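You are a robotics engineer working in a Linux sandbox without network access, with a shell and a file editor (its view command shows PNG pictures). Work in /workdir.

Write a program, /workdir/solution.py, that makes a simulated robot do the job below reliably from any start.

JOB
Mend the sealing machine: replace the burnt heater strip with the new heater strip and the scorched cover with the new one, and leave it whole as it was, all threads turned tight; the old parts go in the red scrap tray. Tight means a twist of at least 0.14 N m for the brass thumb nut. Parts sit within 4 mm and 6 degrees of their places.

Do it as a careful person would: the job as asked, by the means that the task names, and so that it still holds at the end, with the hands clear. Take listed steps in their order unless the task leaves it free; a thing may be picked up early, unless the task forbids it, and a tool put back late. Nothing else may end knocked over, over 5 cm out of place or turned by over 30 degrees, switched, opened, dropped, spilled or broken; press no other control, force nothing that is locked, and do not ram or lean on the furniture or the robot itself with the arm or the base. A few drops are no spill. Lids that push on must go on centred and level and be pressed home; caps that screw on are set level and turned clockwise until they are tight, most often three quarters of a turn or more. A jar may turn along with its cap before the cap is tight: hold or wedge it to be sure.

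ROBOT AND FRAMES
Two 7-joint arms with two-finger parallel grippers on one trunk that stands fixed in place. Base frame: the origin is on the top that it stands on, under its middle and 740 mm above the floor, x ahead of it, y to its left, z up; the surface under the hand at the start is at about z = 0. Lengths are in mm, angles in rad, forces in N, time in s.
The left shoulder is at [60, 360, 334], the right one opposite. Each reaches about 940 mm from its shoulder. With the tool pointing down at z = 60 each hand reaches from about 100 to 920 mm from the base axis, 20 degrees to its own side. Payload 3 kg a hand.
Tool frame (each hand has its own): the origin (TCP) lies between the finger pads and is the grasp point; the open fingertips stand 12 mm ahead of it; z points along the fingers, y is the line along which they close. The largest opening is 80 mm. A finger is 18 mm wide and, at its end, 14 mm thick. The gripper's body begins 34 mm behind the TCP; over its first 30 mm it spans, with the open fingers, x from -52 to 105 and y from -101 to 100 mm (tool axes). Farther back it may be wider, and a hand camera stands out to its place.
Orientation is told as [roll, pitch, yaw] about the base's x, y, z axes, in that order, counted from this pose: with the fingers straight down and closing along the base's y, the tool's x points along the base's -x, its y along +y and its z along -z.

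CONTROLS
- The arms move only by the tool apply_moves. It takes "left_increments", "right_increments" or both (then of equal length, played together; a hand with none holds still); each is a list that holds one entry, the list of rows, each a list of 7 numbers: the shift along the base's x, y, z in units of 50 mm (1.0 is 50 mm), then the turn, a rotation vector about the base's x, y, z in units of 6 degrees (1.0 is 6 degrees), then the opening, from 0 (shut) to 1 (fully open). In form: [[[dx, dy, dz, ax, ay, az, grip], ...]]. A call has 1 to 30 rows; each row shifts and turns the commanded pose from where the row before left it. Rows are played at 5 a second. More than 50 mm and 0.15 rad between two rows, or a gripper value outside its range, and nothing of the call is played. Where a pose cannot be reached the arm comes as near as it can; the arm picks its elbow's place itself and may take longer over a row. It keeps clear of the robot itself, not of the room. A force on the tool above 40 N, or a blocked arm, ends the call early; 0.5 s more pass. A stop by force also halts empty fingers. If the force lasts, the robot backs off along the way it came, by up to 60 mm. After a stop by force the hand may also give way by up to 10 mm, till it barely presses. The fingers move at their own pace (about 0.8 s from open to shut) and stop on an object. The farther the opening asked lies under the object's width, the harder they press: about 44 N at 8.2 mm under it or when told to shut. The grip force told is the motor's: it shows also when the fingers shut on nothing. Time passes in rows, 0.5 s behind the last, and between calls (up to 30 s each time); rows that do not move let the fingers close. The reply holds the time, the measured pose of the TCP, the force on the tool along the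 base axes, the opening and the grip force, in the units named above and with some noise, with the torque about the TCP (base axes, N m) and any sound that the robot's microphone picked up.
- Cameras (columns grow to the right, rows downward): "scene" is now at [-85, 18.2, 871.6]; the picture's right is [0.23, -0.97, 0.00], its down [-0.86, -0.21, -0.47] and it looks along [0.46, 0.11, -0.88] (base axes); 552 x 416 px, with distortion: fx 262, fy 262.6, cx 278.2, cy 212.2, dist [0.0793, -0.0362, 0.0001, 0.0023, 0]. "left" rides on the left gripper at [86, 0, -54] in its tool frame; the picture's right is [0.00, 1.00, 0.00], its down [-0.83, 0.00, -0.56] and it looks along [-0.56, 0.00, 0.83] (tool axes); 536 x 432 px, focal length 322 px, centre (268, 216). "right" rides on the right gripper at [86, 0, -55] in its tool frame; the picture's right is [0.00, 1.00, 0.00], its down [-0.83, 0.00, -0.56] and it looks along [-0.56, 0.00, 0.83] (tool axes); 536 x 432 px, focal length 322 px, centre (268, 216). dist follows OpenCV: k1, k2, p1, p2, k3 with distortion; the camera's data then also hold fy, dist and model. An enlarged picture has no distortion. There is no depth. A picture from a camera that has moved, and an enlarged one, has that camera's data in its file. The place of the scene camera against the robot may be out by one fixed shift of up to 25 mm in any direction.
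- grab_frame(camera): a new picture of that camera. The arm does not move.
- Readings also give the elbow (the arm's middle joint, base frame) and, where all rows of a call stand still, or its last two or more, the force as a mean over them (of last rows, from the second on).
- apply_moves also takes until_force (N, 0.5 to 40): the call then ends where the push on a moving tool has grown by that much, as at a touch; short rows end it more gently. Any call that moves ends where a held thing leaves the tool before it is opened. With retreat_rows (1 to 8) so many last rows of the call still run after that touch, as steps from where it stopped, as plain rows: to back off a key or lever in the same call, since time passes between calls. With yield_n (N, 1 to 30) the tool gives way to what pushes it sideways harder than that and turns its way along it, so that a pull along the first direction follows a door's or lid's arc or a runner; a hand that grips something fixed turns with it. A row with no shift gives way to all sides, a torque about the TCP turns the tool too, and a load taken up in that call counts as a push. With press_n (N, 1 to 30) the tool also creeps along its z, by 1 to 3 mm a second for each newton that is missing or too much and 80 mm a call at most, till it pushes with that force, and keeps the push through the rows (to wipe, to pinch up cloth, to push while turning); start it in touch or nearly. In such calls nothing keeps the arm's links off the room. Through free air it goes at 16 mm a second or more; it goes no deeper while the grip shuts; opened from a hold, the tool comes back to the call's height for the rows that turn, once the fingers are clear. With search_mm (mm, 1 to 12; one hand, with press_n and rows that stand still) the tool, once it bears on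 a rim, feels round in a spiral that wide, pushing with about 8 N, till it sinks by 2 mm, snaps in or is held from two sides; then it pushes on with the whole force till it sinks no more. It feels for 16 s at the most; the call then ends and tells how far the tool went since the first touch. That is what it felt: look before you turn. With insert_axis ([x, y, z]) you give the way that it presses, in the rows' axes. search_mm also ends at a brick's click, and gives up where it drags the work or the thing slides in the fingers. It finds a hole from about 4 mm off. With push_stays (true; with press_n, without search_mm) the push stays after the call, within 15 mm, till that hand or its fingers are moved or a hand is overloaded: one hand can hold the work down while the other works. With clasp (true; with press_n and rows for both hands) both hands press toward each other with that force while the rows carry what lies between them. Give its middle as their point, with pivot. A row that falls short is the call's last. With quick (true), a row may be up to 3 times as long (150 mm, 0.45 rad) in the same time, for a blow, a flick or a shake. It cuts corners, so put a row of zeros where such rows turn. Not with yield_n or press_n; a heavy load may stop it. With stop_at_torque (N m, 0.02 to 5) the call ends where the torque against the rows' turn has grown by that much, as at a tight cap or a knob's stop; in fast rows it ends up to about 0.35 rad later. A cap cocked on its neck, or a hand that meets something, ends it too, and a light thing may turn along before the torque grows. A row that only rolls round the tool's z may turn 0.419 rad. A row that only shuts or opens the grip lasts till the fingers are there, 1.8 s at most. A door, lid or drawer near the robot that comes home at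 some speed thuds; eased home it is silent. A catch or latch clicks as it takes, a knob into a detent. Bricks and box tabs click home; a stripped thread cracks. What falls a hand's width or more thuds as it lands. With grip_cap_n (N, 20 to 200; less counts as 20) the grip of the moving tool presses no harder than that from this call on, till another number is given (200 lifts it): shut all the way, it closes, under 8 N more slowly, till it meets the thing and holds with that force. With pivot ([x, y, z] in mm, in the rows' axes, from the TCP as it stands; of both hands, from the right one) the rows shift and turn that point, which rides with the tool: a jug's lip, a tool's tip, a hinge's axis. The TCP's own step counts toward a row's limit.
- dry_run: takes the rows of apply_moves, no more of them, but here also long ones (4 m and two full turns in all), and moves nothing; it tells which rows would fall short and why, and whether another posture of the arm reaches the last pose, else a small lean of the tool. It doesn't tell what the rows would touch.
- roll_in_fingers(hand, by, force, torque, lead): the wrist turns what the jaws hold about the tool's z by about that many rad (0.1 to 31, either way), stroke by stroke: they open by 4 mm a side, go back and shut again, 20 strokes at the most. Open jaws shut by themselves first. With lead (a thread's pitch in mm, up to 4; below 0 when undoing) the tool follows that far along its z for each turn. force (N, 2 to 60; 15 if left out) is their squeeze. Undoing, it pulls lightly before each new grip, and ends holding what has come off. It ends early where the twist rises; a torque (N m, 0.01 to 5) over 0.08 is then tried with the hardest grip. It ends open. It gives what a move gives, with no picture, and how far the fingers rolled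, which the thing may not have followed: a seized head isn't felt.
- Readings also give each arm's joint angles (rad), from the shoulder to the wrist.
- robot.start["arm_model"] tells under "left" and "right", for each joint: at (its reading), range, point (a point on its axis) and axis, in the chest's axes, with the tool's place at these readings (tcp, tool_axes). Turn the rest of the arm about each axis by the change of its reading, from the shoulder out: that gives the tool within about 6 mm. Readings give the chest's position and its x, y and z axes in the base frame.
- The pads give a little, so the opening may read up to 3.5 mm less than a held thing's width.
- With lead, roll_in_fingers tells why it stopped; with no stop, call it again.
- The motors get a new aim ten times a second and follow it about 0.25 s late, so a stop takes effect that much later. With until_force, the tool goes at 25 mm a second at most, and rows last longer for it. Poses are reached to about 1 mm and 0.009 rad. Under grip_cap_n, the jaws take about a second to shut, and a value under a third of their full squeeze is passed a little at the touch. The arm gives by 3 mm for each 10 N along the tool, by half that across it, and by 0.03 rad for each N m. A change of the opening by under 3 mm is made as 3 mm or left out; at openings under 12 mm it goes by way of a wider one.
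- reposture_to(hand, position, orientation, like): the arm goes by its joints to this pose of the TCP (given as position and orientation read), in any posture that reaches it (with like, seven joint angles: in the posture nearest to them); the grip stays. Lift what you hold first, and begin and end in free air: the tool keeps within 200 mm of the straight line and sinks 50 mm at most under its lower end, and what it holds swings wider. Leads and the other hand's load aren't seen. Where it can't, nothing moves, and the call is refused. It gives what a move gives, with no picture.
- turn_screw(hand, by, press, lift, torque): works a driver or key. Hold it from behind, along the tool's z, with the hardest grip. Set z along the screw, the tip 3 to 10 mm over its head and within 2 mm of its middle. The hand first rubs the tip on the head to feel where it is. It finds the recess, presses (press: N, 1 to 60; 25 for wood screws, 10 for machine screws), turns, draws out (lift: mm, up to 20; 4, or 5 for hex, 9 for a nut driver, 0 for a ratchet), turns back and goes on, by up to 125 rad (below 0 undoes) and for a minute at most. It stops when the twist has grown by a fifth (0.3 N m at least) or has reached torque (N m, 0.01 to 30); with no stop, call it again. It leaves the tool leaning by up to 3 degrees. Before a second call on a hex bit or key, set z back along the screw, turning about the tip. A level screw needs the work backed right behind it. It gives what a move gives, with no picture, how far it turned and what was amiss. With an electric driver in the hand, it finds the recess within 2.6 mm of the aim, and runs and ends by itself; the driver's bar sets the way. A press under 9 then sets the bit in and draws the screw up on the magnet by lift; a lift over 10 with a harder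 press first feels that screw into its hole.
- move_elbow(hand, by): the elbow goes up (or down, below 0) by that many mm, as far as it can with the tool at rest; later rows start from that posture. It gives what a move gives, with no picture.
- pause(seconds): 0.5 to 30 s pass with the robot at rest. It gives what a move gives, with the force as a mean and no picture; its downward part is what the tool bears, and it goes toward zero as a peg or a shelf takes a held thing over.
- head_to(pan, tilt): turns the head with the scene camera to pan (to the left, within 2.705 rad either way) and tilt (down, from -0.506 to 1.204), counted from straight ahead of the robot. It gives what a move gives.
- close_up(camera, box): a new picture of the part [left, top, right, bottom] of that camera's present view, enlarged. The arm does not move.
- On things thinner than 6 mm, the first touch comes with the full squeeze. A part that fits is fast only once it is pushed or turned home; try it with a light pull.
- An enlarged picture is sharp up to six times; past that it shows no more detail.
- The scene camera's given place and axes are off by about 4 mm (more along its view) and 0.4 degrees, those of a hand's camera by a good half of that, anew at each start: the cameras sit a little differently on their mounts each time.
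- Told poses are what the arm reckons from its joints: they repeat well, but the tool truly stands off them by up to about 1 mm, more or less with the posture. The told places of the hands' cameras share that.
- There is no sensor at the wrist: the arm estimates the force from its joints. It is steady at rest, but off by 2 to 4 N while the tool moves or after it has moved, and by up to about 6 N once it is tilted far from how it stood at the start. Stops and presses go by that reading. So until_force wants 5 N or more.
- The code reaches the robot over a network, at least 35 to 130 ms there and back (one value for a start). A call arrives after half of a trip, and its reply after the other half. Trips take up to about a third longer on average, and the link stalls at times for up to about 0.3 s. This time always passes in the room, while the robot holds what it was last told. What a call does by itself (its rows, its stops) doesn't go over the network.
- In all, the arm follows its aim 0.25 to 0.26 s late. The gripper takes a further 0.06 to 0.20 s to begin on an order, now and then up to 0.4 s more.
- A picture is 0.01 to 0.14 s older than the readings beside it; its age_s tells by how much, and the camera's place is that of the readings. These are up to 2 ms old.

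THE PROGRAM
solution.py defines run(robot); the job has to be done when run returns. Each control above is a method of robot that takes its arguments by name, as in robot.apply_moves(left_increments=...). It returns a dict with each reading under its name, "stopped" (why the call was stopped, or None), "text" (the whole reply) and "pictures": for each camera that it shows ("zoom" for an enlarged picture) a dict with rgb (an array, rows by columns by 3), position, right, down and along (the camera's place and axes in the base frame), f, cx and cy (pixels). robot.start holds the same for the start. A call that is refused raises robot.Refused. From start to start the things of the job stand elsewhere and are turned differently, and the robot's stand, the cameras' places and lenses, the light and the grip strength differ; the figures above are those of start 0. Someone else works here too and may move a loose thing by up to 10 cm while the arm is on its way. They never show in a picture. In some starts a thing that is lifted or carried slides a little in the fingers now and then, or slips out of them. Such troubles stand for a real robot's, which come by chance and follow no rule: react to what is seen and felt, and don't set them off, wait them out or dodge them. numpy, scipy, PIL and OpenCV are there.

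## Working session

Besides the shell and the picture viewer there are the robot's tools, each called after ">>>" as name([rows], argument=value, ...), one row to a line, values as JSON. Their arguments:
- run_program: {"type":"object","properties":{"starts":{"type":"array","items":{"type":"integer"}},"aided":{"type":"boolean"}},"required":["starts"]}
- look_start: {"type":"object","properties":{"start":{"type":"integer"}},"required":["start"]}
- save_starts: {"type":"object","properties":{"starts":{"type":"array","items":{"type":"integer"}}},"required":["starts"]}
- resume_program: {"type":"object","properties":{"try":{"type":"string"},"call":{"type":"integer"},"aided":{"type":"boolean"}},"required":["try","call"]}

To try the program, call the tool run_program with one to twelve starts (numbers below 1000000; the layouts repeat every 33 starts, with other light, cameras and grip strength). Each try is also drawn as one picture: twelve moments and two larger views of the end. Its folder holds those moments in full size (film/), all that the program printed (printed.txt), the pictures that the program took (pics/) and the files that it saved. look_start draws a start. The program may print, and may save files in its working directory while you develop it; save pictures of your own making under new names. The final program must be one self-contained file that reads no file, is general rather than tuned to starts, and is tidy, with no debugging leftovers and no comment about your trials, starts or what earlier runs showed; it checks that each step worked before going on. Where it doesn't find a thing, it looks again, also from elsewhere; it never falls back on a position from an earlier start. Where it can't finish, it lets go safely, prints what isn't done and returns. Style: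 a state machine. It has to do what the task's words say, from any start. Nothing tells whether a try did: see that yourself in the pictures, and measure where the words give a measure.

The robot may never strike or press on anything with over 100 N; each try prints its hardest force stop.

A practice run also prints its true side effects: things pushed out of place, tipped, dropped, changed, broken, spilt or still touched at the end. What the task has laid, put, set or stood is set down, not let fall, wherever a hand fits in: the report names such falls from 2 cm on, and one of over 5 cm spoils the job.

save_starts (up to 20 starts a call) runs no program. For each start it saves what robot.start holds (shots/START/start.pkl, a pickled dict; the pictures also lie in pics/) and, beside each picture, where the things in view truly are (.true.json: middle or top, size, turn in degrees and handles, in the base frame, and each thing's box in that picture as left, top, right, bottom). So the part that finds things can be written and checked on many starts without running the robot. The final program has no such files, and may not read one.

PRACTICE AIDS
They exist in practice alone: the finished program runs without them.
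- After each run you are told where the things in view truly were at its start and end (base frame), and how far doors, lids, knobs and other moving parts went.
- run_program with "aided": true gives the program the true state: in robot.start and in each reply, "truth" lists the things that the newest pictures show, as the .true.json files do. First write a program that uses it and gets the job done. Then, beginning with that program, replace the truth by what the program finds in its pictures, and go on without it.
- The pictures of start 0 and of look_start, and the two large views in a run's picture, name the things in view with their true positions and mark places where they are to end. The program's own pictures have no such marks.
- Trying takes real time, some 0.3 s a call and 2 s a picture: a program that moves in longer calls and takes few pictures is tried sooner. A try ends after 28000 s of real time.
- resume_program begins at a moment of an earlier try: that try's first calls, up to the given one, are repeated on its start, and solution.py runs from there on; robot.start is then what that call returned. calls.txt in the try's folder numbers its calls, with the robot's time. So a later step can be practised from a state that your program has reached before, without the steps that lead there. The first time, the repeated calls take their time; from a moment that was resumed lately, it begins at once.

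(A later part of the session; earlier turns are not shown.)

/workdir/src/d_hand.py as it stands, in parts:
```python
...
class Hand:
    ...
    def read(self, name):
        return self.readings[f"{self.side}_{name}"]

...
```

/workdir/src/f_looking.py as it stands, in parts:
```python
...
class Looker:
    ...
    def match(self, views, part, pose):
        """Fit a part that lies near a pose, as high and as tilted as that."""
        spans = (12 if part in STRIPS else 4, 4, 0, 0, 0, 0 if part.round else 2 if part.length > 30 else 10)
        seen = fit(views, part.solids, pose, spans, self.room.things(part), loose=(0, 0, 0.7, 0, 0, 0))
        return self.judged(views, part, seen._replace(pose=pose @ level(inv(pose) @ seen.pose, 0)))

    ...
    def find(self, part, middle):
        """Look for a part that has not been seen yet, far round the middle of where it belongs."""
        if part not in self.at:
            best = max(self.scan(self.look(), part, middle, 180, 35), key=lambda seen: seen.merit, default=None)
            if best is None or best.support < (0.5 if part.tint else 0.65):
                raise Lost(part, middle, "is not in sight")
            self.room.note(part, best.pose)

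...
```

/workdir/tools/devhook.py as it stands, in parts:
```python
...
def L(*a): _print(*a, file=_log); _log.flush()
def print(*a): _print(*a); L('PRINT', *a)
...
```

```bash
cd /workdir; awk '/^  #[0-9]+ /{n=substr($1,2)+0} n>=205&&n<=262' runs/045_start297/log.txt | grep -v "^  dry" | grep "fit\|HOLD\|until_force\|<" | grep -v route | sed 's/ *\[[0-9.]*s\]//; s/^ *//' | cut -c1-170 | awk '!/fit new strip/ || /s0\.[89]|s1\./ || NR<12' | head -50; echo; grep -n "scrap tray" runs/045_start303/log.txt | cut -c1-170 | head -20
```

```text
#207 411.2 L apply n19 [227.6, 450.6, 26.4] [-3.2 30.  -0.2] F [0.0, -0.7, -0.8] Tz 0.04 w 26.2 q [ 0.3 -0.6 -0.2] {'until_force': 8.0}  
fit new strip pic [39] d (0.0 0.2 0.3 | -0.0 0.0 -0.03) s0.86 n71 sp [12.    0.06  0.36] truth err [-0.4  0.6  0.3] 0.19 tilt 0
fit new strip pic [39] d (-0.0 -0.1 0.3 | -0.0 0.0 -0.03) s0.86 n71 sp [12.    0.04  0.36] truth err [-109.6    6.     0.3] 0.19 tilt 0
fit new strip pic [39] d (-0.0 -0.1 0.3 | -0.0 0.0 -0.03) s0.86 n71 sp [12.    0.03  0.36] truth err [-80.2   4.5   0.3] 0.19 tilt 0
fit new strip pic [39] d (-0.0 -0.1 0.3 | -0.0 0.0 -0.03) s0.86 n71 sp [12.    0.04  0.36] truth err [-22.8   1.7   0.3] 0.19 tilt 0
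fit new strip pic [39] d (-0.0 -0.1 0.3 | -0.0 0.0 -0.03) s0.86 n71 sp [12.    0.03  0.36] truth err [-52.2   3.1   0.3] 0.19 tilt 0
fit new strip pic [39] d (0.0 0.1 0.3 | -0.0 0.0 -0.04) s0.86 n71 sp [12.    0.06  0.36] truth err [1.  0.5 0.3] 0.19 tilt 0
fit new strip pic [39] d (0.0 -4.6 0.3 | -0.0 0.0 -0.03) s0.86 n71 sp [12.    0.05  0.36] truth err [-16.    1.4   0.3] 0.19 tilt 0
< spot new strip -> 0.27
< close_in new strip  -> True
< close_on new strip -> True
#210 417.4 L apply n19 [227.4, 450.2, 49.3] [-3.2 30.  -0.2] F [0.7, -1.5, -3.0] Tz -0.2 w 13.1 q [ 0.3 -0.7 -0.1] {'until_force': 12.0}  
fit new strip pic [40] d (0.0 -0.0 0.4 | -0.0 0.2 -0.05) s0.86 n68 sp [3.   0.07 0.99] truth err [ 0.4 -0.  -0.3] -0.15 tilt 0
fit new strip pic [41] d (0.0 -0.0 0.0 | -0.0 -0.2 0.00) s0.85 n64 sp [3.   0.08 1.05] truth err [ 0.6 -0.5  0.5] -0.31 tilt 0
fit new strip pic [41] d (1.0 0.0 -0.7 | 0.0 1.7 0.02) s0.91 n63 sp [0.53 0.08 1.08] truth err [ 0.7 -2.   3.8] -0.29 tilt 0
fit new strip pic [41] d (-0.2 0.0 -0.9 | -0.0 -0.8 0.00) s0.91 n69 sp [0.46 0.08 1.05] truth err [ 0.6 -0.3  1.5] -0.31 tilt 0
fit new strip pic [41] d (-0.0 -0.0 -0.8 | -0.0 -3.6 0.00) s0.86 n65 sp [3.   0.07 0.99] truth err [ 0.5  0.2 -0.2] -0.31 tilt 0
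fit new strip pic [41] d (-0.0 0.0 -0.9 | 0.0 -6.1 0.00) s0.86 n65 sp [3.   0.08 1.01] truth err [ 0.5  1.1 -2.1] -0.32 tilt 0
fit new strip pic [41] d (-0.0 -0.0 -1.5 | 0.0 -7.9 -0.02) s0.85 n64 sp [3.   0.09 1.09] truth err [ 0.4  2.1 -4.5] -0.35 tilt 0
fit new strip pic [41] d (1.2 0.0 -0.1 | 0.0 2.5 0.01) s0.92 n64 sp [0.51 0.07 1.02] truth err [ 0.7 -2.2  2.4] -0.29 tilt 0
fit new strip pic [41] d (0.0 -0.0 0.0 | -0.0 -0.2 0.00) s0.85 n64 sp [3.   0.08 1.05] truth err [ 0.6 -0.5  0.5] -0.31 tilt 0
fit new strip pic [41] d (0.0 -0.0 0.0 | -0.0 -2.9 0.01) s0.86 n65 sp [3.   0.08 1.01] truth err [ 0.5  0.2 -1.4] -0.31 tilt 0
fit new strip pic [41] d (-0.0 -0.0 -0.2 | 0.0 -5.2 -0.00) s0.86 n65 sp [3.   0.08 1.07] truth err [ 0.5  1.  -3.4] -0.33 tilt 0
fit new strip pic [41] d (-0.0 -0.0 -0.7 | 0.0 -7.1 -0.04) s0.86 n65 sp [3.   0.09 1.08] truth err [ 0.4  2.  -5.7] -0.37 tilt 0
fit new strip pic [41] d (-0.7 -0.0 1.3 | -0.0 3.6 -0.00) s0.91 n69 sp [0.44 0.07 0.98] truth err [ 0.6 -0.2  0.6] -0.31 tilt 0
fit new strip pic [41] d (-0.0 -0.0 1.3 | 0.0 0.9 0.01) s0.85 n65 sp [3.   0.08 1.02] truth err [ 0.6 -0.5 -1.2] -0.31 tilt 0
fit new strip pic [41] d (0.0 -0.0 1.2 | -0.0 -1.7 0.01) s0.85 n65 sp [3.   0.08 1.05] truth err [ 0.5  0.1 -3.2] -0.32 tilt 0
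fit new strip pic [41] d (-0.1 0.0 0.4 | -0.0 -3.7 0.02) s0.85 n65 sp [3.   0.09 1.09] truth err [ 0.5  0.9 -5.8] -0.31 tilt 0
fit new strip pic [41] d (-0.0 -0.0 -0.4 | 0.0 -5.3 -0.01) s0.84 n63 sp [3.   0.11 1.19] truth err [ 0.4  1.9 -8.3] -0.36 tilt 0
fit new strip pic [41] d (2.1 -0.0 2.5 | 0.0 1.9 0.01) s0.95 n68 sp [0.41 0.08 1.08] truth err [ 0.7 -2.5 -3.1] -0.31 tilt 0
fit new strip pic [41] d (-0.0 -0.0 1.9 | -0.0 -0.2 0.02) s0.84 n64 sp [3.   0.09 1.13] truth err [ 0.6  0.  -5.6] -0.31 tilt 0
fit new strip pic [41] d (0.0 -0.1 1.0 | 0.0 -2.1 -0.02) s0.84 n64 sp [3.   0.11 1.21] truth err [ 0.4  0.8 -8.3] -0.36 tilt 0
fit new strip pic [41] d (-0.0 0.1 -0.1 | -0.0 -3.8 0.08) s0.81 n61 sp [3.   0.11 1.23] truth err [  0.5   1.9 -11.1] -0.26 tilt 0
fit new strip pic [41] d (0.4 -0.0 3.1 | 0.0 3.4 0.02) s0.91 n68 sp [0.41 0.09 1.11] truth err [ 0.6 -0.8 -5.4] -0.31 tilt 0
fit new strip pic [41] d (0.0 0.0 2.1 | 0.0 1.3 0.03) s0.84 n63 sp [3.   0.11 1.22] truth err [ 0.6 -0.  -8.3] -0.31 tilt 0
HOLD new strip pic 41 (2.1 -0.0 -3.5 | 0.0 1.9 0.01) TE [ 0.7 -2.5 -3.1] -0.31 tilt 0
fit sealer pic [41] d (-0.4 -0.5 -0.2 | 0.0 -0.0 -0.14) s0.95 n82 sp [0.08 0.09 0.14] truth err [ 0.5  0.4 -0.2] -0.48 tilt 0
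< spot sealer -> 0.99
#223 436.7 L apply n30 [258.1, 171.1, 90.4] [-86.5  28.3  -0.5] F [-0.5, -1.1, -0.7] Tz 0.08 w 13.1 q [ 1.  -0.1 -0.3] {'until_force': 6} stopped in row 11 (left hand): t
fit new strip pic [42] d (0.0 0.0 1.4 | 0.0 0.7 0.03) s0.86 n67 sp [3.   0.07 0.97] truth err [-0.1 -2.4 -0.9] -0.29 tilt 0
< lower_onto   -> 19.11
fit new strip pic [43] d (0.0 -0.0 0.4 | 0.0 -0.4 -0.01) s0.86 n65 sp [3.   0.08 1.01] truth err [ 0.5 -2.   2.5] 0.24 tilt 1
fit sealer pic [43] d (-0.1 0.1 -0.2 | 0.0 0.0 -0.02) s0.94 n81 sp [0.08 0.09 0.13] truth err [ 0.4  0.3 -0.2] -0.50 tilt 0
< spot sealer -> 0.2
#236 453.0 L apply n30 [258.6, 171.3, 90.2] [-86.7  27.8  -0.1] F [-0.9, -0.4, 0.4] Tz -0.01 w 13.1 q [ 0.9 -0.1 -0.3] {'until_force': 6} stopped in row 9 (left hand): th
fit new strip pic [44] d (-0.0 0.0 -0.3 | -0.0 -3.2 0.00) s0.86 n67 sp [3.   0.08 0.99] truth err [ 0.3 -1.5 -0.7] 0.35 tilt 0
fit new strip pic [44] d (-0.1 0.0 -0.2 | 0.0 -5.8 -0.00) s0.86 n67 sp [3.   0.08 1.04] truth err [ 0.2 -0.7 -2.6] 0.34 tilt 0
fit new strip pic [44] d (-0.1 0.0 -0.9 | -0.0 -7.5 0.02) s0.85 n66 sp [3.   0.09 1.09] truth err [ 0.2  0.4 -5.2] 0.36 tilt 0
fit new strip pic [44] d (-0.0 0.0 0.8 | -0.0 -2.6 0.00) s0.86 n67 sp [3.   0.08 0.99] truth err [ 0.3 -1.6 -1.7] 0.35 tilt 0
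fit new strip pic [44] d (-0.1 0.0 0.4 | 0.0 -4.9 -0.00) s0.85 n67 sp [3.   0.09 1.11] truth err [ 0.2 -0.8 -4. ] 0.34 tilt 0

46:    fit scrap tray pic [4] d (0.5 0.6 -0.0 | 0.0 -0.0 0.36) s0.91 n80 sp [0.25 0.21 0.41] truth err [ 1.3  1.3 -0. ] 0.56 tilt None
47:    fit scrap tray pic [4] d (4.7 0.8 -0.6 | 0.0 -0.0 0.20) s0.78 n63 sp [0.38 0.19 0.55] truth err [34.   7.4 -0.6] 0.41 tilt None
48:    fit scrap tray pic [4] d (-2.3 2.6 0.0 | 0.0 -0.0 0.91) s0.24 n13 sp [0.76 0.54 0.67] truth err [-78.4  63.6   0. ] -29.51 tilt None
49:    fit scrap tray pic [4] d (-3.5 -1.6 0.1 | 0.0 0.0 1.12) s0.14 n10 sp [1.16 0.68 0.67] truth err [-44.5 -95.5   0.1] -36.59 tilt None
50:    fit scrap tray pic [4] d (-0.2 -1.6 0.0 | -0.0 0.0 1.31) s0.23 n11 sp [1.19 0.64 0.68] truth err [-31.1 -99.6   0. ] -33.48 tilt None
51:    fit scrap tray pic [4] d (-1.6 -0.7 0.0 | -0.0 0.0 0.09) s0.17 n9 sp [0.73 0.72 0.69] truth err [ -24.2 -103.3    0. ] -37.62 tilt None
117:    fit scrap tray pic [16] d (0.9 0.3 -0.9 | -0.0 -0.0 -0.14) s0.81 n72 sp [0.37 0.12 0.37] truth err [ 2.1  1.8 -0.9] 0.42 tilt None
118:    fit scrap tray pic [16] d (0.9 0.3 -0.9 | -0.0 -0.0 -0.14) s0.81 n72 sp [0.37 0.12 0.37] truth err [ 2.1  1.8 -0.9] 0.42 tilt None
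119:    fit scrap tray pic [16] d (0.8 -1.4 -1.2 | 0.0 -0.0 -0.06) s0.84 n65 sp [0.29 0.14 0.43] truth err [33.6  5.2 -1.2] 0.50 tilt None
120:    fit scrap tray pic [16] d (-0.1 0.1 0.7 | 0.0 -0.0 0.11) s0.33 n24 sp [0.29 0.54 0.41] truth err [ 11.6 -55.9   0.7] 0.67 tilt None
121:    fit scrap tray pic [16] d (-0.8 -0.4 0.5 | 0.0 -0.0 -1.60) s0.47 n36 sp [0.33 0.18 0.43] truth err [ 13.7 -66.9   0.5] 0.50 tilt None
122:    fit scrap tray pic [16] d (1.2 0.8 -0.1 | 0.0 0.0 -0.44) s0.32 n18 sp [0.43 0.73 0.65] truth err [ 44.  -49.7  -0.1] 0.13 tilt None
123:    fit scrap tray pic [16] d (-2.3 -1.9 0.0 | 0.0 0.0 -1.60) s0.45 n32 sp [0.45 0.2  0.65] truth err [ 46.2 -60.8   0. ] 0.50 tilt None
124:  < spot scrap tray  -> 1.34 [0.2s]
346:    fit scrap tray pic [34] d (-1.0 -1.5 1.2 | -0.0 0.0 0.05) s0.94 n82 sp [0.17 0.15 0.28] truth err [1.4 0.1 1.2] 0.48 tilt None
347:  < spot scrap tray  -> 1.92 [0.0s]
784:    fit scrap tray pic [84] d (0.9 1.3 -0.8 | -0.0 -0.0 -0.12) s0.81 n71 sp [0.36 0.12 0.36] truth err [ 2.   1.5 -0.8] 0.36 tilt None
785:    fit scrap tray pic [84] d (0.9 1.3 -0.8 | -0.0 -0.0 -0.12) s0.81 n71 sp [0.36 0.12 0.36] truth err [ 2.   1.5 -0.8] 0.36 tilt None
786:    fit scrap tray pic [84] d (4.4 0.1 -0.8 | 0.0 -0.0 -0.18) s0.64 n56 sp [0.48 0.16 0.43] truth err [70.7 14.1 -0.8] 0.29 tilt None
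787:    fit scrap tray pic [84] d (0.2 -1.3 0.8 | -0.0 -0.0 -0.19) s0.63 n52 sp [0.27 0.14 0.42] truth err [-8.6 50.9  0.8] 0.28 tilt None
```

View /tmp/m1.png

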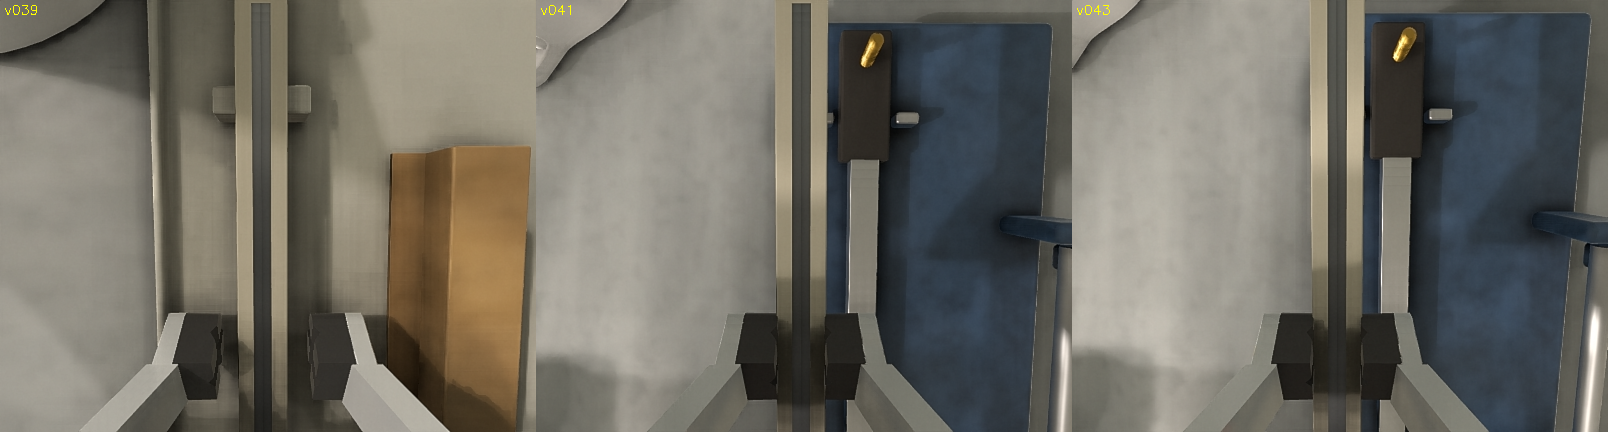

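```bash
cd /workdir; grep -n "HOLD" tools/devhook.py; python3 - <<'E'
import glob,re
rows=[]
for d in glob.glob('/workdir/runs/04[2-5]_*')+glob.glob('/workdir/runs/034_*'):
    try: L=open(d+'/log.txt').read().split('\n')
    except: continue
    i=0
    while i<len(L):
        m=re.match(r'\s*fit (.*) pic \[(\d+)\] d .* s([\d.]+) n\d+ sp \[(.*?)\](.*)',L[i])
        if m:
            grp=[m]; j=i+1
            while j<len(L) and (m2:=re.match(r'\s*fit (.*) pic \[(\d+)\] d .* s([\d.]+) n\d+ sp \[(.*?)\](.*)',L[j])) and m2[1]==m[1] and m2[2]==m[2]: grp.append(m2); j+=1
            if len(grp) in (36,6) and 'tray' not in m[1] and m[1]!='sealer':
                s=[float(g[3]) for g in grp]
                hold=L[j].strip() if L[j].strip().startswith('HOLD') else ''
                if len(grp)==36 or 'nut' in m[1]: rows.append((s[0],max(s),m[1],m[4].split()[0],d[-12:],m[5][11:34],hold[hold.find('('):][:70]))
            i=j
        else: i+=1
rows.sort(reverse=True)
print(len(rows))
for r in rows:
    if r[6] and r[0]>0.7: print(*r)
E
```

```text
93:    if np.linalg.norm(d[:3, 3]) > 2 or a > 1.5: L('HOLD', hand.load.name, 'pic', view.n, _ps(d), _terr(hand.load, hand.pose @ hand.held).replace('truth err', 'TE'))
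227
0.85 0.95 new strip 3. 045_start297 [ 0.6 -0.5  0.5] -0.31  (2.1 -0.0 -3.5 | 0.0 1.9 0.01) TE [ 0.7 -2.5 -3.1] -0.31 tilt 0
0.85 0.91 burnt strip 3. 045_start299 [ 1.5  0.7 -0.1] -0.32  (4.8 -0.0 4.5 | -0.0 -2.9 -0.03) TE [ 6.3 -0.1  4.2] -0.33 tilt 0
0.85 0.91 burnt strip 3. 042_start224 [ 0.1  0.4 -0.3] -0.19  (6.0 0.2 0.5 | -0.0 -0.8 0.23) TE [0.2 6.3 0.1] -0.19 tilt 0
0.85 0.87 scorched cover 0.2 044_start233 [ 0.5 -0.1  0.6] -0.04  (0.3 -0.1 1.9 | 0.0 -1.9 -0.08) TE [ 0.7 -0.1  2.5] -0.06 tilt 0
0.85 0.87 new cover 0.1 044_start263  (0.2 -0.0 1.0 | 0.0 2.3 0.26)
0.85 0.86 clip frame 0.04 042_start218 [ 0.1 -0.9 -2.2] 0.14 t (-0.8 -0.1 -1.8 | -0.0 1.3 -0.16) TE [ 0.1 -0.9 -2.2] 0.14 tilt 0
0.84 0.91 burnt strip 3. 045_start301 [ 0.5 -0.4  3.7] -0.05  (3.3 -0.0 -0.5 | -0.0 0.1 -0.09) TE [ 3.8 -0.1  3.9] -0.04 tilt 1
0.84 0.9 burnt strip 3. 042_start227 [ 0.5  0.8 -0.5] -0.01  (3.5 -0.1 -1.7 | 0.0 0.9 -0.17) TE [ 0.4  4.2 -2.2] -0.00 tilt 0
0.84 0.85 burnt strip 3. 044_start244 [0.9 0.5 6.4] -0.55 til (0.0 0.0 -2.1 | 0.0 2.1 0.08) TE [0.9 0.5 5. ] -0.53 tilt 2
0.84 0.85 burnt strip 3. 042_start226 [0.5 0.  3. ] -0.16 til (0.0 -0.1 -2.1 | -0.0 2.0 -0.09) TE [0.5 0.1 1.7] -0.15 tilt 1
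0.84 0.84 clip frame 0.76 044_start233 [ 5.4 -0.2 -0.6] 0.59 t (-4.8 -0.0 -0.6 | 0.0 0.6 0.01) TE [ 5.4 -0.2 -0.6] 0.59 tilt 180
0.83 0.95 clip frame 0.09 045_start302 [0.1 0.3 5.1] -0.47 til (-0.8 -0.2 -3.2 | -0.0 2.6 0.06) TE [-0.2 -0.7  3.9] -0.20 tilt 2
0.83 0.87 clip frame 0.07 044_start247 [-0.1 -0.6  0.3] 0.87 t (0.2 -0.2 -3.0 | -0.0 0.6 -0.27) TE [-0.2 -0.6 -0.2] 0.94 tilt 0
0.83 0.86 clip frame 0.03 045_start304 [ 0.3 -0.  -1.2] 0.53 t (-0.5 -0.1 -2.1 | -0.0 1.4 -0.20) TE [ 0.2 -0.5 -2.2] 0.41 tilt 0
0.83 0.85 clip frame 0.82 044_start233 [-2.8 30.7 58.4] -0.13  (2.1 -0.1 -1.8 | -0.0 -0.7 0.10) TE [-2.3 29.3 57.5] 0.06 tilt 153
0.82 0.86 clip frame 0.04 045_start304 [-0.1 -0.1  2.2] -0.17  (0.7 -0.0 1.9 | 0.0 -1.6 0.03) TE [ 0.2 -0.2  2.1] -0.17 tilt 1
0.82 0.84 clip frame 0.05 044_start251 [-0.1  0.2 -0.6] 0.29 t (-0.1 -0.0 -2.3 | 0.0 1.0 0.20) TE [-0.3 -0.1 -1.9] 0.38 tilt 0
0.8 0.96 new cover 0.14 044_start247 [ 0.  -0.8  3.8] 0.06 t (-1.1 -0.0 -3.8 | -0.0 2.1 -0.17) TE [-0.  -0.4  1.9] -0.01 tilt 2
0.79 0.91 new strip 0.47 044_start242 [ 2.3 -1.8  7.4] 0.80 t (-1.7 -0.1 -2.1 | -0.0 0.5 -0.38) TE [-0.1 -3.8  7.5] -0.50 tilt 90
0.79 0.84 new cover 0.1 044_start258  (-2.5 0.6 -8.4 | -0.0 4.1 -0.45)
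0.79 0.81 new cover 0.1 044_start258  (-1.0 0.3 -2.1 | 0.0 2.0 0.07)
0.76 0.97 clip frame 0.15 045_start300 [0.9 1.4 7.3] -0.61 til (0.4 -0.1 -5.4 | 0.0 2.8 0.06) TE [ 0.9 -0.4  4.7] -0.49 tilt 3
0.76 0.76 new cover 0.12 044_start258  (-0.3 0.1 -0.3 | 0.0 2.2 0.26)
0.75 0.87 new cover 0.06 044_start236 [0.6 0.5 4.3] -0.07 til (-1.7 0.0 -5.4 | 0.0 0.6 0.14) TE [0.6 0.4 0.7] -0.14 tilt 0
0.74 0.78 new cover 0.14 044_start258  (0.1 0.1 1.5 | -0.0 -1.5 0.05)
0.74 0.76 new cover 0.12 044_start258  (-0.2 -0.1 -0.0 | 0.0 1.8 0.10)
0.73 0.83 new cover 0.15 044_start263  (-1.7 0.2 -10.1 | 0.0 -2.0 -0.18)
0.73 0.83 new cover 0.12 044_start258  (-0.6 0.2 -2.4 | 0.0 1.5 0.08)
0.72 0.93 clip frame 0.53 044_start263 [ 0.9 -0.1  2.3] 0.41 t (4.3 0.5 -1.9 | 0.0 -0.3 -0.65) TE [1.2 0.4 0.8] 0.20 tilt 179
0.71 0.95 clip frame 0.1 044_start260 [-2.1 -0.   9.1] 0.28 t (3.4 0.1 -2.6 | -0.0 -3.9 0.03) TE [0.7 0.4 7. ] 0.25 tilt 5
```

>>> run_program(starts=[309,310,311,312,313,314,315,316,317,318,319,320], aided=true)

```text
start 309: the program ran to its end; ended at 997 s after 508 calls; force stops 0; side effects: none; picture: runs/046_start309/film.png
truly, at the start (base frame, mm): bar sealer middle [270.0, 158.0, 44.0], turned -90.0 degrees; new heater strip middle [307.0, 433.0, 21.0], turned 5.0 degrees; new cover middle [301.0, 495.0, 15.0], turned 5.0 degrees; clip frame middle [245.0, 158.0, 66.0], turned -90.0 degrees; brass thumb nut middle [245.0, 286.0, 74.0], turned -90.0 degrees; brass thumb nut middle [245.0, 30.0, 74.0], turned -90.0 degrees; burnt heater strip middle [245.0, 158.0, 65.0], turned -90.0 degrees; scorched cover middle [245.0, 158.0, 61.0], turned -90.0 degrees; red scrap tray top [273.0, -139.0, 6.0], turned -77.0 degrees; sealer leaflet middle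 [558.0, 150.0, 133.0], turned -89.0 degrees; bar sealer arm middle [367.0, 158.0, 122.0], turned to 135.0 degrees (shut 0.0, open 135.0); spares tray middle [303.0, 469.0, 9.0], turned -85.0 degrees
truly, at the end (base frame, mm): bar sealer middle [270.0, 158.0, 44.0], turned -90.0 degrees; new heater strip middle [245.0, 157.0, 64.0], turned -90.0 degrees; new cover middle [245.0, 157.0, 61.0], turned -90.0 degrees; clip frame middle [245.0, 158.0, 66.0], turned -90.0 degrees; brass thumb nut middle [246.0, 286.0, 74.0], turned 138.0 degrees; brass thumb nut middle [245.0, 30.0, 74.0], turned -149.0 degrees; burnt heater strip middle [278.0, -172.0, 9.0], turned -167.0 degrees; scorched cover middle [265.0, -116.0, 15.0], turned -167.0 degrees; red scrap tray top [273.0, -139.0, 6.0], turned -77.0 degrees; red scrap tray middle [273.0, -139.0, 12.0], turned -77.0 degrees; bar sealer arm middle [367.0, 157.0, 122.0], turned to 135.0 degrees (shut 0.0, open 135.0); sealer leaflet middle [558.0, 150.0, 133.0], turned -89.0 degrees
truly, parts that move: bar sealer arm turns from 0 (shut) to 135 (open) degrees: 135 at the start, 135 to 135 on the way, 135 at the end
frame_off: the clip frame has left the fingers.
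The sealer is mended.
t 996.7

start 310: the program ran to its end; ended at 910 s after 473 calls; force stops 0; side effects: none; picture: runs/046_start310/film.png
truly, at the start (base frame, mm): bar sealer middle [290.0, 135.0, 44.0], turned -94.0 degrees; new heater strip middle [266.0, 462.0, 21.0], turned -17.0 degrees; new cover middle [284.0, 522.0, 15.0], turned -17.0 degrees; clip frame middle [265.0, 137.0, 66.0], turned -94.0 degrees; brass thumb nut middle [275.0, 265.0, 74.0], turned -94.0 degrees; brass thumb nut middle [256.0, 9.0, 74.0], turned -94.0 degrees; burnt heater strip middle [265.0, 137.0, 65.0], turned -94.0 degrees; scorched cover middle [265.0, 137.0, 61.0], turned -94.0 degrees; red scrap tray top [239.0, -157.0, 6.0], turned -99.0 degrees; sealer leaflet middle [526.0, 155.0, 133.0], turned -92.0 degrees; bar sealer arm middle [387.0, 128.0, 122.0], turned to 135.0 degrees (shut 0.0, open 135.0); spares tray middle [277.0, 497.0, 9.0], turned -107.0 degrees
truly, at the end (base frame, mm): bar sealer middle [290.0, 135.0, 44.0], turned -94.0 degrees; new heater strip middle [265.0, 136.0, 64.0], turned -94.0 degrees; new cover middle [265.0, 136.0, 61.0], turned -94.0 degrees; clip frame middle [265.0, 137.0, 66.0], turned -95.0 degrees; brass thumb nut middle [274.0, 264.0, 74.0], turned 58.0 degrees; brass thumb nut middle [255.0, 9.0, 74.0], turned -134.0 degrees; burnt heater strip middle [238.0, -189.0, 9.0], turned 171.0 degrees; scorched cover middle [244.0, -132.0, 15.0], turned 171.0 degrees; red scrap tray top [239.0, -157.0, 6.0], turned -99.0 degrees; red scrap tray middle [239.0, -157.0, 12.0], turned -99.0 degrees; bar sealer arm middle [386.0, 128.0, 122.0], turned to 135.0 degrees (shut 0.0, open 135.0); sealer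 leaflet middle [526.0, 155.0, 133.0], turned -92.0 degrees
truly, parts that move: bar sealer arm turns from 0 (shut) to 135 (open) degrees: 135 at the start, 135 to 135 on the way, 135 at the end
The sealer is mended.
t 909.9

start 311: the program ran to its end; ended at 868 s after 451 calls; force stops 0; side effects: none; picture: runs/046_start311/film.png
truly, at the start (base frame, mm): bar sealer middle [274.0, 140.0, 44.0], turned -91.0 degrees; new heater strip middle [326.0, 426.0, 21.0], turned 0.0 degrees; new cover middle [268.0, 482.0, 15.0], turned -176.0 degrees; clip frame middle [249.0, 140.0, 66.0], turned -91.0 degrees; brass thumb nut middle [251.0, 268.0, 74.0], turned -91.0 degrees; brass thumb nut middle [247.0, 12.0, 74.0], turned -91.0 degrees; burnt heater strip middle [249.0, 140.0, 65.0], turned -91.0 degrees; scorched cover middle [249.0, 140.0, 61.0], turned -91.0 degrees; red scrap tray top [248.0, -145.0, 6.0], turned -102.0 degrees; bar sealer arm middle [371.0, 138.0, 122.0], turned to 135.0 degrees (shut 0.0, open 135.0); sealer leaflet middle [547.0, 156.0, 133.0], turned -93.0 degrees; spares tray middle [326.0, 462.0, 9.0], turned -90.0 degrees; red scrap tray middle [248.0, -145.0, 12.0], turned -102.0 degrees
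truly, at the end (base frame, mm): bar sealer middle [273.0, 140.0, 44.0], turned -91.0 degrees; new heater strip middle [247.0, 139.0, 64.0], turned -91.0 degrees; new cover middle [248.0, 140.0, 61.0], turned 89.0 degrees; clip frame middle [248.0, 140.0, 66.0], turned -91.0 degrees; brass thumb nut middle [250.0, 268.0, 74.0], turned 38.0 degrees; brass thumb nut middle [246.0, 12.0, 74.0], turned 134.0 degrees; burnt heater strip middle [239.0, -175.0, 9.0], turned 168.0 degrees; scorched cover middle [254.0, -119.0, 15.0], turned 167.0 degrees; red scrap tray top [248.0, -145.0, 6.0], turned -102.0 degrees; red scrap tray middle [248.0, -145.0, 12.0], turned -102.0 degrees; sealer leaflet middle [547.0, 156.0, 133.0], turned -93.0 degrees; bar sealer arm middle [370.0, 138.0, 122.0], turned to 135.0 degrees (shut 0.0, open 135.0)
truly, parts that move: bar sealer arm turns from 0 (shut) to 135 (open) degrees: 135 at the start, 135 to 135 on the way, 135 at the end
The sealer is mended.
t 868.1

start 312: the program ran to its end; ended at 913 s after 491 calls; force stops 1, the hardest at 40 N; side effects: none; picture: runs/046_start312/film.png
truly, at the start (base frame, mm): bar sealer middle [280.0, 153.0, 44.0], turned -92.0 degrees; new heater strip middle [314.0, 451.0, 21.0], turned -4.0 degrees; new cover middle [319.0, 513.0, 15.0], turned -4.0 degrees; clip frame middle [255.0, 154.0, 66.0], turned -92.0 degrees; brass thumb nut middle [258.0, 282.0, 74.0], turned -92.0 degrees; brass thumb nut middle [251.0, 26.0, 74.0], turned -92.0 degrees; burnt heater strip middle [255.0, 154.0, 65.0], turned -92.0 degrees; scorched cover middle [255.0, 154.0, 61.0], turned -92.0 degrees; red scrap tray top [254.0, -141.0, 6.0], turned -94.0 degrees;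 sealer leaflet middle [543.0, 157.0, 133.0], turned -87.0 degrees; spares tray middle [317.0, 487.0, 9.0], turned -94.0 degrees; bar sealer arm middle [377.0, 150.0, 122.0], turned to 135.0 degrees (shut 0.0, open 135.0)
truly, at the end (base frame, mm): bar sealer middle [278.0, 153.0, 44.0], turned -91.0 degrees; new heater strip middle [253.0, 153.0, 64.0], turned -91.0 degrees; new cover middle [254.0, 153.0, 61.0], turned -91.0 degrees; clip frame middle [253.0, 153.0, 66.0], turned -92.0 degrees; brass thumb nut middle [256.0, 281.0, 74.0], turned 49.0 degrees; brass thumb nut middle [250.0, 25.0, 74.0], turned 48.0 degrees; burnt heater strip middle [251.0, -173.0, 9.0], turned 175.0 degrees; scorched cover middle [258.0, -116.0, 15.0], turned 175.0 degrees; red scrap tray top [254.0, -141.0, 6.0], turned -94.0 degrees; red scrap tray middle [254.0, -141.0, 12.0], turned -94.0 degrees; bar sealer arm middle [375.0, 151.0, 122.0], turned to 135.0 degrees (shut 0.0, open 135.0); sealer leaflet middle [543.0, 157.0, 133.0], turned -87.0 degrees
truly, parts that move: bar sealer arm turns from 0 (shut) to 135 (open) degrees: 135 at the start, 135 to 135 on the way, 135 at the end
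left_nut_on: the hand was stopped while turning the left nut.
The sealer is mended.
t 913.0

start 313: the program ran to its end; ended at 968 s after 538 calls; force stops 0; side effects: none; picture: runs/046_start313/film.png
truly, at the start (base frame, mm): bar sealer middle [273.0, 151.0, 44.0], turned -90.0 degrees; new heater strip middle [348.0, 444.0, 21.0], turned 7.0 degrees; new cover middle [340.0, 506.0, 15.0], turned 7.0 degrees; clip frame middle [248.0, 151.0, 66.0], turned -90.0 degrees; brass thumb nut middle [248.0, 279.0, 74.0], turned -90.0 degrees; brass thumb nut middle [248.0, 23.0, 74.0], turned -90.0 degrees; burnt heater strip middle [248.0, 151.0, 65.0], turned -90.0 degrees; scorched cover middle [248.0, 151.0, 61.0], turned -90.0 degrees; red scrap tray top [257.0, -137.0, 6.0], turned -105.0 degrees; bar sealer arm middle [370.0, 151.0, 122.0], turned to 135.0 degrees (shut 0.0, open 135.0); sealer leaflet middle [545.0, 156.0, 133.0], turned -90.0 degrees; spares tray middle [343.0, 480.0, 9.0], turned -83.0 degrees; red scrap tray middle [257.0, -137.0, 12.0], turned -105.0 degrees
truly, at the end (base frame, mm): bar sealer middle [273.0, 150.0, 44.0], turned -90.0 degrees; new heater strip middle [248.0, 150.0, 64.0], turned -90.0 degrees; new cover middle [248.0, 150.0, 61.0], turned -91.0 degrees; clip frame middle [248.0, 151.0, 66.0], turned -90.0 degrees; brass thumb nut middle [249.0, 279.0, 74.0], turned -78.0 degrees; brass thumb nut middle [247.0, 23.0, 74.0], turned -131.0 degrees; burnt heater strip middle [251.0, -168.0, 9.0], turned 165.0 degrees; scorched cover middle [263.0, -111.0, 15.0], turned 166.0 degrees; red scrap tray top [257.0, -137.0, 6.0], turned -105.0 degrees; red scrap tray middle [257.0, -137.0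, 12.0], turned -105.0 degrees; bar sealer arm middle [370.0, 150.0, 122.0], turned to 135.0 degrees (shut 0.0, open 135.0); sealer leaflet middle [545.0, 156.0, 133.0], turned -90.0 degrees
truly, parts that move: bar sealer arm turns from 0 (shut) to 135 (open) degrees: 135 at the start, 135 to 135 on the way, 135 at the end
The sealer is mended.
t 968.0

start 314: the program ran to its end; ended at 921 s after 512 calls; force stops 0; side effects: none; picture: runs/046_start314/film.png
truly, at the start (base frame, mm): bar sealer middle [283.0, 143.0, 44.0], turned -91.0 degrees; new heater strip middle [356.0, 440.0, 21.0], turned -8.0 degrees; new cover middle [365.0, 501.0, 15.0], turned -8.0 degrees; clip frame middle [258.0, 143.0, 66.0], turned -91.0 degrees; brass thumb nut middle [260.0, 271.0, 74.0], turned -91.0 degrees; brass thumb nut middle [255.0, 15.0, 74.0], turned -91.0 degrees; burnt heater strip middle [258.0, 143.0, 65.0], turned -91.0 degrees; scorched cover middle [258.0, 143.0, 61.0], turned -91.0 degrees; red scrap tray top [216.0, -147.0, 6.0], turned -76.0 degrees; sealer leaflet middle [576.0, 157.0, 133.0], turned -89.0 degrees; bar sealer arm middle [380.0, 140.0, 122.0], turned to 135.0 degrees (shut 0.0, open 135.0); spares tray middle [361.0, 476.0, 9.0], turned -98.0 degrees
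truly, at the end (base frame, mm): bar sealer middle [281.0, 141.0, 44.0], turned -92.0 degrees; new heater strip middle [257.0, 141.0, 64.0], turned -92.0 degrees; new cover middle [257.0, 141.0, 61.0], turned -92.0 degrees; clip frame middle [256.0, 142.0, 66.0], turned -92.0 degrees; brass thumb nut middle [260.0, 270.0, 74.0], turned 42.0 degrees; brass thumb nut middle [253.0, 14.0, 74.0], turned 44.0 degrees; burnt heater strip middle [226.0, -178.0, 9.0], turned -166.0 degrees; scorched cover middle [212.0, -123.0, 15.0], turned -166.0 degrees; red scrap tray top [216.0, -147.0, 6.0], turned -76.0 degrees; red scrap tray middle [216.0, -147.0, 12.0], turned -76.0 degrees; sealer leaflet middle [576.0, 157.0, 133.0], turned -89.0 degrees; bar sealer arm middle [378.0, 139.0, 122.0], turned to 135.0 degrees (shut 0.0, open 135.0); spares tray middle [361.0, 476.0, 9.0], turned -98.0 degrees
truly, parts that move: bar sealer arm turns from 0 (shut) to 135 (open) degrees: 135 at the start, 135 to 135 on the way, 135 at the end
The sealer is mended.
t 921.2

start 315: the program ran to its end; ended at 899 s after 486 calls; force stops 1, the hardest at 40 N; side effects: none; picture: runs/046_start315/film.png
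truly, at the start (base frame, mm): bar sealer middle [282.0, 97.0, 44.0], turned -88.0 degrees; new heater strip middle [318.0, 410.0, 21.0], turned 3.0 degrees; new cover middle [314.0, 472.0, 15.0], turned 3.0 degrees; clip frame middle [257.0, 96.0, 66.0], turned -88.0 degrees; brass thumb nut middle [253.0, 224.0, 74.0], turned -88.0 degrees; brass thumb nut middle [261.0, -32.0, 74.0], turned -88.0 degrees; burnt heater strip middle [257.0, 96.0, 65.0], turned -88.0 degrees; scorched cover middle [257.0, 96.0, 61.0], turned -88.0 degrees; red scrap tray top [247.0, -181.0, 6.0], turned -82.0 degrees; sealer leaflet middle [562.0, 105.0, 133.0], turned -86.0 degrees; bar sealer arm middle [379.0, 99.0, 122.0], turned to 135.0 degrees (shut 0.0, open 135.0); spares tray middle [316.0, 446.0, 9.0], turned -87.0 degrees
truly, at the end (base frame, mm): bar sealer middle [281.0, 95.0, 44.0], turned -89.0 degrees; new heater strip middle [257.0, 94.0, 64.0], turned -89.0 degrees; new cover middle [256.0, 94.0, 61.0], turned -88.0 degrees; clip frame middle [256.0, 95.0, 66.0], turned -88.0 degrees; brass thumb nut middle [253.0, 223.0, 74.0], turned -115.0 degrees; brass thumb nut middle [260.0, -33.0, 74.0], turned -128.0 degrees; burnt heater strip middle [252.0, -211.0, 9.0], turned -172.0 degrees; scorched cover middle [214.0, -159.0, 15.0], turned -172.0 degrees; red scrap tray top [247.0, -181.0, 6.0], turned -82.0 degrees; red scrap tray middle [247.0, -181.0, 12.0], turned -82.0 degrees; bar sealer arm middle [378.0, 98.0, 122.0], turned to 135.0 degrees (shut 0.0, open 135.0)
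truly, parts that move: bar sealer arm turns from 0 (shut) to 135 (open) degrees: 135 at the start, 135 to 135 on the way, 135 at the end
The sealer is mended.
t 899.1

start 316: the program ran to its end; ended at 951 s after 482 calls; force stops 0; side effects: none; picture: runs/046_start316/film.png
truly, at the start (base frame, mm): bar sealer middle [270.0, 158.0, 44.0], turned -90.0 degrees; new heater strip middle [283.0, 470.0, 21.0], turned 4.0 degrees; new cover middle [320.0, 519.0, 15.0], turned -172.0 degrees; clip frame middle [245.0, 158.0, 66.0], turned -90.0 degrees; brass thumb nut middle [245.0, 286.0, 74.0], turned -90.0 degrees; brass thumb nut middle [245.0, 30.0, 74.0], turned -90.0 degrees; burnt heater strip middle [245.0, 158.0, 65.0], turned -90.0 degrees; scorched cover middle [245.0, 158.0, 61.0], turned -90.0 degrees; red scrap tray top [284.0, -161.0, 6.0], turned -92.0 degrees; sealer leaflet middle [560.0, 158.0, 133.0], turned -90.0 degrees; bar sealer arm middle [367.0, 158.0, 122.0], turned to 135.0 degrees (shut 0.0, open 135.0); spares tray middle [280.0, 506.0, 9.0], turned -86.0 degrees; red scrap tray middle [284.0, -161.0, 12.0], turned -92.0 degrees
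truly, at the end (base frame, mm): bar sealer middle [270.0, 158.0, 44.0], turned -90.0 degrees; new heater strip middle [245.0, 159.0, 64.0], turned -90.0 degrees; new cover middle [245.0, 158.0, 61.0], turned 90.0 degrees; clip frame middle [245.0, 158.0, 66.0], turned -90.0 degrees; brass thumb nut middle [245.0, 286.0, 74.0], turned 44.0 degrees; brass thumb nut middle [245.0, 30.0, 74.0], turned 87.0 degrees; burnt heater strip middle [284.0, -193.0, 9.0], turned 178.0 degrees; scorched cover middle [286.0, -135.0, 15.0], turned 178.0 degrees; red scrap tray top [284.0, -161.0, 6.0], turned -92.0 degrees; red scrap tray middle [284.0, -161.0, 12.0], turned -92.0 degrees; bar sealer arm middle [367.0, 158.0, 122.0], turned to 135.0 degrees (shut 0.0, open 135.0); sealer leaflet middle [560.0, 158.0, 133.0], turned -90.0 degrees
truly, parts that move: bar sealer arm turns from 0 (shut) to 135 (open) degrees: 135 at the start, 135 to 135 on the way, 135 at the end
The sealer is mended.
t 951.1

start 317: the program ran to its end; ended at 918 s after 496 calls; force stops 0; side effects: none; picture: runs/046_start317/film.png
truly, at the start (base frame, mm): bar sealer middle [273.0, 109.0, 44.0], turned -90.0 degrees; new heater strip middle [261.0, 474.0, 21.0], turned 12.0 degrees; new cover middle [258.0, 522.0, 15.0], turned 11.0 degrees; clip frame middle [248.0, 109.0, 66.0], turned -90.0 degrees; brass thumb nut middle [247.0, 237.0, 74.0], turned -90.0 degrees; brass thumb nut middle [248.0, -19.0, 74.0], turned -90.0 degrees; burnt heater strip middle [248.0, 109.0, 65.0], turned -90.0 degrees; scorched cover middle [248.0, 109.0, 61.0], turned -90.0 degrees; red scrap tray top [326.0, -162.0, 6.0], turned -88.0 degrees; bar sealer arm middle [370.0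, 109.0, 122.0], turned to 135.0 degrees (shut 0.0, open 135.0); sealer leaflet middle [521.0, 154.0, 133.0], turned -93.0 degrees; spares tray middle [253.0, 509.0, 9.0], turned -78.0 degrees; red scrap tray middle [326.0, -162.0, 12.0], turned -88.0 degrees
truly, at the end (base frame, mm): bar sealer middle [272.0, 108.0, 44.0], turned -90.0 degrees; new heater strip middle [247.0, 108.0, 64.0], turned -90.0 degrees; new cover middle [247.0, 108.0, 61.0], turned -91.0 degrees; clip frame middle [247.0, 108.0, 66.0], turned -90.0 degrees; brass thumb nut middle [247.0, 236.0, 74.0], turned 83.0 degrees; brass thumb nut middle [247.0, -20.0, 74.0], turned -111.0 degrees; burnt heater strip middle [326.0, -193.0, 9.0], turned -178.0 degrees; scorched cover middle [325.0, -136.0, 15.0], turned -178.0 degrees; red scrap tray top [326.0, -162.0, 6.0], turned -88.0 degrees; red scrap tray middle [326.0, -162.0, 12.0], turned -88.0 degrees; bar sealer arm middle [369.0, 108.0, 122.0], turned to 135.0 degrees (shut 0.0, open 135.0); sealer leaflet middle [521.0, 154.0, 133.0], turned -93.0 degrees
truly, parts that move: bar sealer arm turns from 0 (shut) to 135 (open) degrees: 135 at the start, 135 to 135 on the way, 135 at the end
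The sealer is mended.
t 918.3

start 318: the program ran to its end; ended at 337 s after 218 calls; force stops 0; side effects: none; picture: runs/046_start318/film.png
truly, at the start (base frame, mm): bar sealer middle [279.0, 145.0, 44.0], turned -91.0 degrees; new heater strip middle [353.0, 468.0, 21.0], turned 13.0 degrees; new cover middle [303.0, 515.0, 15.0], turned -169.0 degrees; clip frame middle [254.0, 146.0, 66.0], turned -91.0 degrees; brass thumb nut middle [258.0, 274.0, 74.0], turned -91.0 degrees; brass thumb nut middle [251.0, 18.0, 74.0], turned -91.0 degrees; burnt heater strip middle [254.0, 146.0, 65.0], turned -91.0 degrees; scorched cover middle [254.0, 146.0, 61.0], turned -91.0 degrees; red scrap tray top [240.0, -163.0, 6.0], turned -74.0 degrees; sealer leaflet middle [539.0, 160.0, 133.0], turned -88.0 degrees; bar sealer arm middle [376.0, 143.0, 122.0], turned to 135.0 degrees (shut 0.0, open 135.0); spares tray middle [345.0, 503.0, 9.0], turned -77.0 degrees
truly, at the end (base frame, mm): bar sealer middle [282.0, 145.0, 44.0], turned -91.0 degrees; new heater strip middle [353.0, 468.0, 21.0], turned 13.0 degrees; new cover middle [303.0, 515.0, 15.0], turned -169.0 degrees; clip frame middle [282.0, 145.0, 73.0], turned -91.0 degrees; brass thumb nut middle [259.0, 273.0, 74.0], turned -91.0 degrees; brass thumb nut middle [255.0, 17.0, 74.0], turned -91.0 degrees; burnt heater strip middle [257.0, 145.0, 65.0], turned -91.0 degrees; scorched cover middle [259.0, 145.0, 61.0], turned -91.0 degrees; red scrap tray top [240.0, -163.0, 6.0], turned -74.0 degrees; red scrap tray middle [240.0, -163.0, 12.0], turned -74.0 degrees; sealer leaflet middle [539.0, 160.0, 133.0], turned -88.0 degrees; bar sealer arm middle [379.0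, 143.0, 122.0], turned to 135.0 degrees (shut 0.0, open 135.0)
truly, parts that move: bar sealer arm turns from 0 (shut) to 135 (open) degrees: 135 at the start, 135 to 135 on the way, 135 at the end
find_sealer: the right camera does not make out the fingers.
find_sealer: the right camera does not make out the fingers.
find_sealer: the right camera does not make out the fingers.
find_sealer: the right camera does not make out the fingers.
find_sealer: the right camera does not make out the fingers.
frame_off: the clip frame is not seen where it was left.
frame_off: the clip frame has left the fingers.
frame_off: no hand can get at the clip frame.
frame_off: no hand can get at the clip frame.
frame_off: no hand can get at the clip frame.
frame_off: no hand can get at the clip frame.
frame_off: no hand can get at the clip frame.
frame_off: no hand can get at the clip frame.
frame_off: no hand can get at the clip frame.
frame_off: no hand can get at the clip frame.
Not done: frame off, old cover out, right nut off, left nut off, old strip out, find spares, new strip on, left nut on, left nut tight, right nut on, right nut tight, new cover on, frame on, frame home, inspect, hands clear
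t 336.6

start 319: the program ran to its end; ended at 1129 s after 623 calls; force stops 0; side effects: none; picture: runs/046_start319/film.png
truly, at the start (base frame, mm): bar sealer middle [287.0, 156.0, 44.0], turned -91.0 degrees; new heater strip middle [306.0, 438.0, 21.0], turned -7.0 degrees; new cover middle [314.0, 499.0, 15.0], turned -7.0 degrees; clip frame middle [262.0, 157.0, 66.0], turned -91.0 degrees; brass thumb nut middle [263.0, 285.0, 74.0], turned -91.0 degrees; brass thumb nut middle [261.0, 29.0, 74.0], turned -91.0 degrees; burnt heater strip middle [262.0, 157.0, 65.0], turned -91.0 degrees; scorched cover middle [262.0, 157.0, 61.0], turned -91.0 degrees; red scrap tray top [256.0, -141.0, 6.0], turned -108.0 degrees; bar sealer arm middle [384.0, 155.0, 122.0], turned to 135.0 degrees (shut 0.0, open 135.0); sealer leaflet middle [560.0, 158.0, 133.0], turned -90.0 degrees; spares tray middle [310.0, 473.0, 9.0], turned -97.0 degrees
truly, at the end (base frame, mm): bar sealer middle [286.0, 155.0, 44.0], turned -91.0 degrees; new heater strip middle [261.0, 155.0, 64.0], turned -91.0 degrees; new cover middle [261.0, 155.0, 61.0], turned -91.0 degrees; clip frame middle [261.0, 156.0, 66.0], turned -91.0 degrees; brass thumb nut middle [263.0, 284.0, 74.0], turned 50.0 degrees; brass thumb nut middle [260.0, 28.0, 74.0], turned 49.0 degrees; burnt heater strip middle [248.0, -172.0, 9.0], turned 162.0 degrees; scorched cover middle [265.0, -117.0, 15.0], turned 162.0 degrees; red scrap tray top [256.0, -141.0, 6.0], turned -108.0 degrees; red scrap tray middle [256.0, -141.0, 12.0], turned -108.0 degrees; bar sealer arm middle [383.0, 154.0, 122.0], turned to 135.0 degrees (shut 0.0, open 135.0); sealer leaflet middle [560.0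, 158.0, 133.0], turned -90.0 degrees
truly, parts that move: bar sealer arm turns from 0 (shut) to 135 (open) degrees: 135 at the start, 135 to 135 on the way, 135 at the end
frame_on: the clip frame has left the fingers.
frame_on: the clip frame has left the fingers.
frame_on: the clip frame has left the fingers.
The sealer is mended.
t 1128.7

start 320: the program ran to its end; ended at 933 s after 488 calls; force stops 0; side effects: none; picture: runs/046_start320/film.png
truly, at the start (base frame, mm): bar sealer middle [284.0, 67.0, 44.0], turned -90.0 degrees; new heater strip middle [271.0, 401.0, 21.0], turned -6.0 degrees; new cover middle [278.0, 462.0, 15.0], turned -6.0 degrees; clip frame middle [259.0, 67.0, 66.0], turned -90.0 degrees; brass thumb nut middle [259.0, 195.0, 74.0], turned -90.0 degrees; brass thumb nut middle [259.0, -61.0, 74.0], turned -90.0 degrees; burnt heater strip middle [259.0, 67.0, 65.0], turned -90.0 degrees; scorched cover middle [259.0, 67.0, 61.0], turned -90.0 degrees; red scrap tray top [314.0, -217.0, 6.0], turned -87.0 degrees; sealer leaflet middle [557.0, 110.0, 133.0], turned -89.0 degrees; bar sealer arm middle [381.0, 67.0, 122.0], turned to 135.0 degrees (shut 0.0, open 135.0); spares tray middle [275.0, 436.0, 9.0], turned -96.0 degrees
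truly, at the end (base frame, mm): bar sealer middle [283.0, 66.0, 44.0], turned -90.0 degrees; new heater strip middle [259.0, 65.0, 64.0], turned -90.0 degrees; new cover middle [258.0, 66.0, 61.0], turned -90.0 degrees; clip frame middle [258.0, 66.0, 66.0], turned -90.0 degrees; brass thumb nut middle [259.0, 194.0, 74.0], turned -151.0 degrees; brass thumb nut middle [258.0, -62.0, 74.0], turned -133.0 degrees; burnt heater strip middle [315.0, -249.0, 9.0], turned -177.0 degrees; scorched cover middle [312.0, -192.0, 15.0], turned -177.0 degrees; red scrap tray top [314.0, -217.0, 6.0], turned -87.0 degrees; red scrap tray middle [314.0, -217.0, 12.0], turned -87.0 degrees; bar sealer arm middle [380.0, 65.0, 122.0], turned to 135.0 degrees (shut 0.0, open 135.0)
truly, parts that move: bar sealer arm turns from 0 (shut) to 135 (open) degrees: 135 at the start, 135 to 135 on the way, 135 at the end
The sealer is mended.
t 933.2
```

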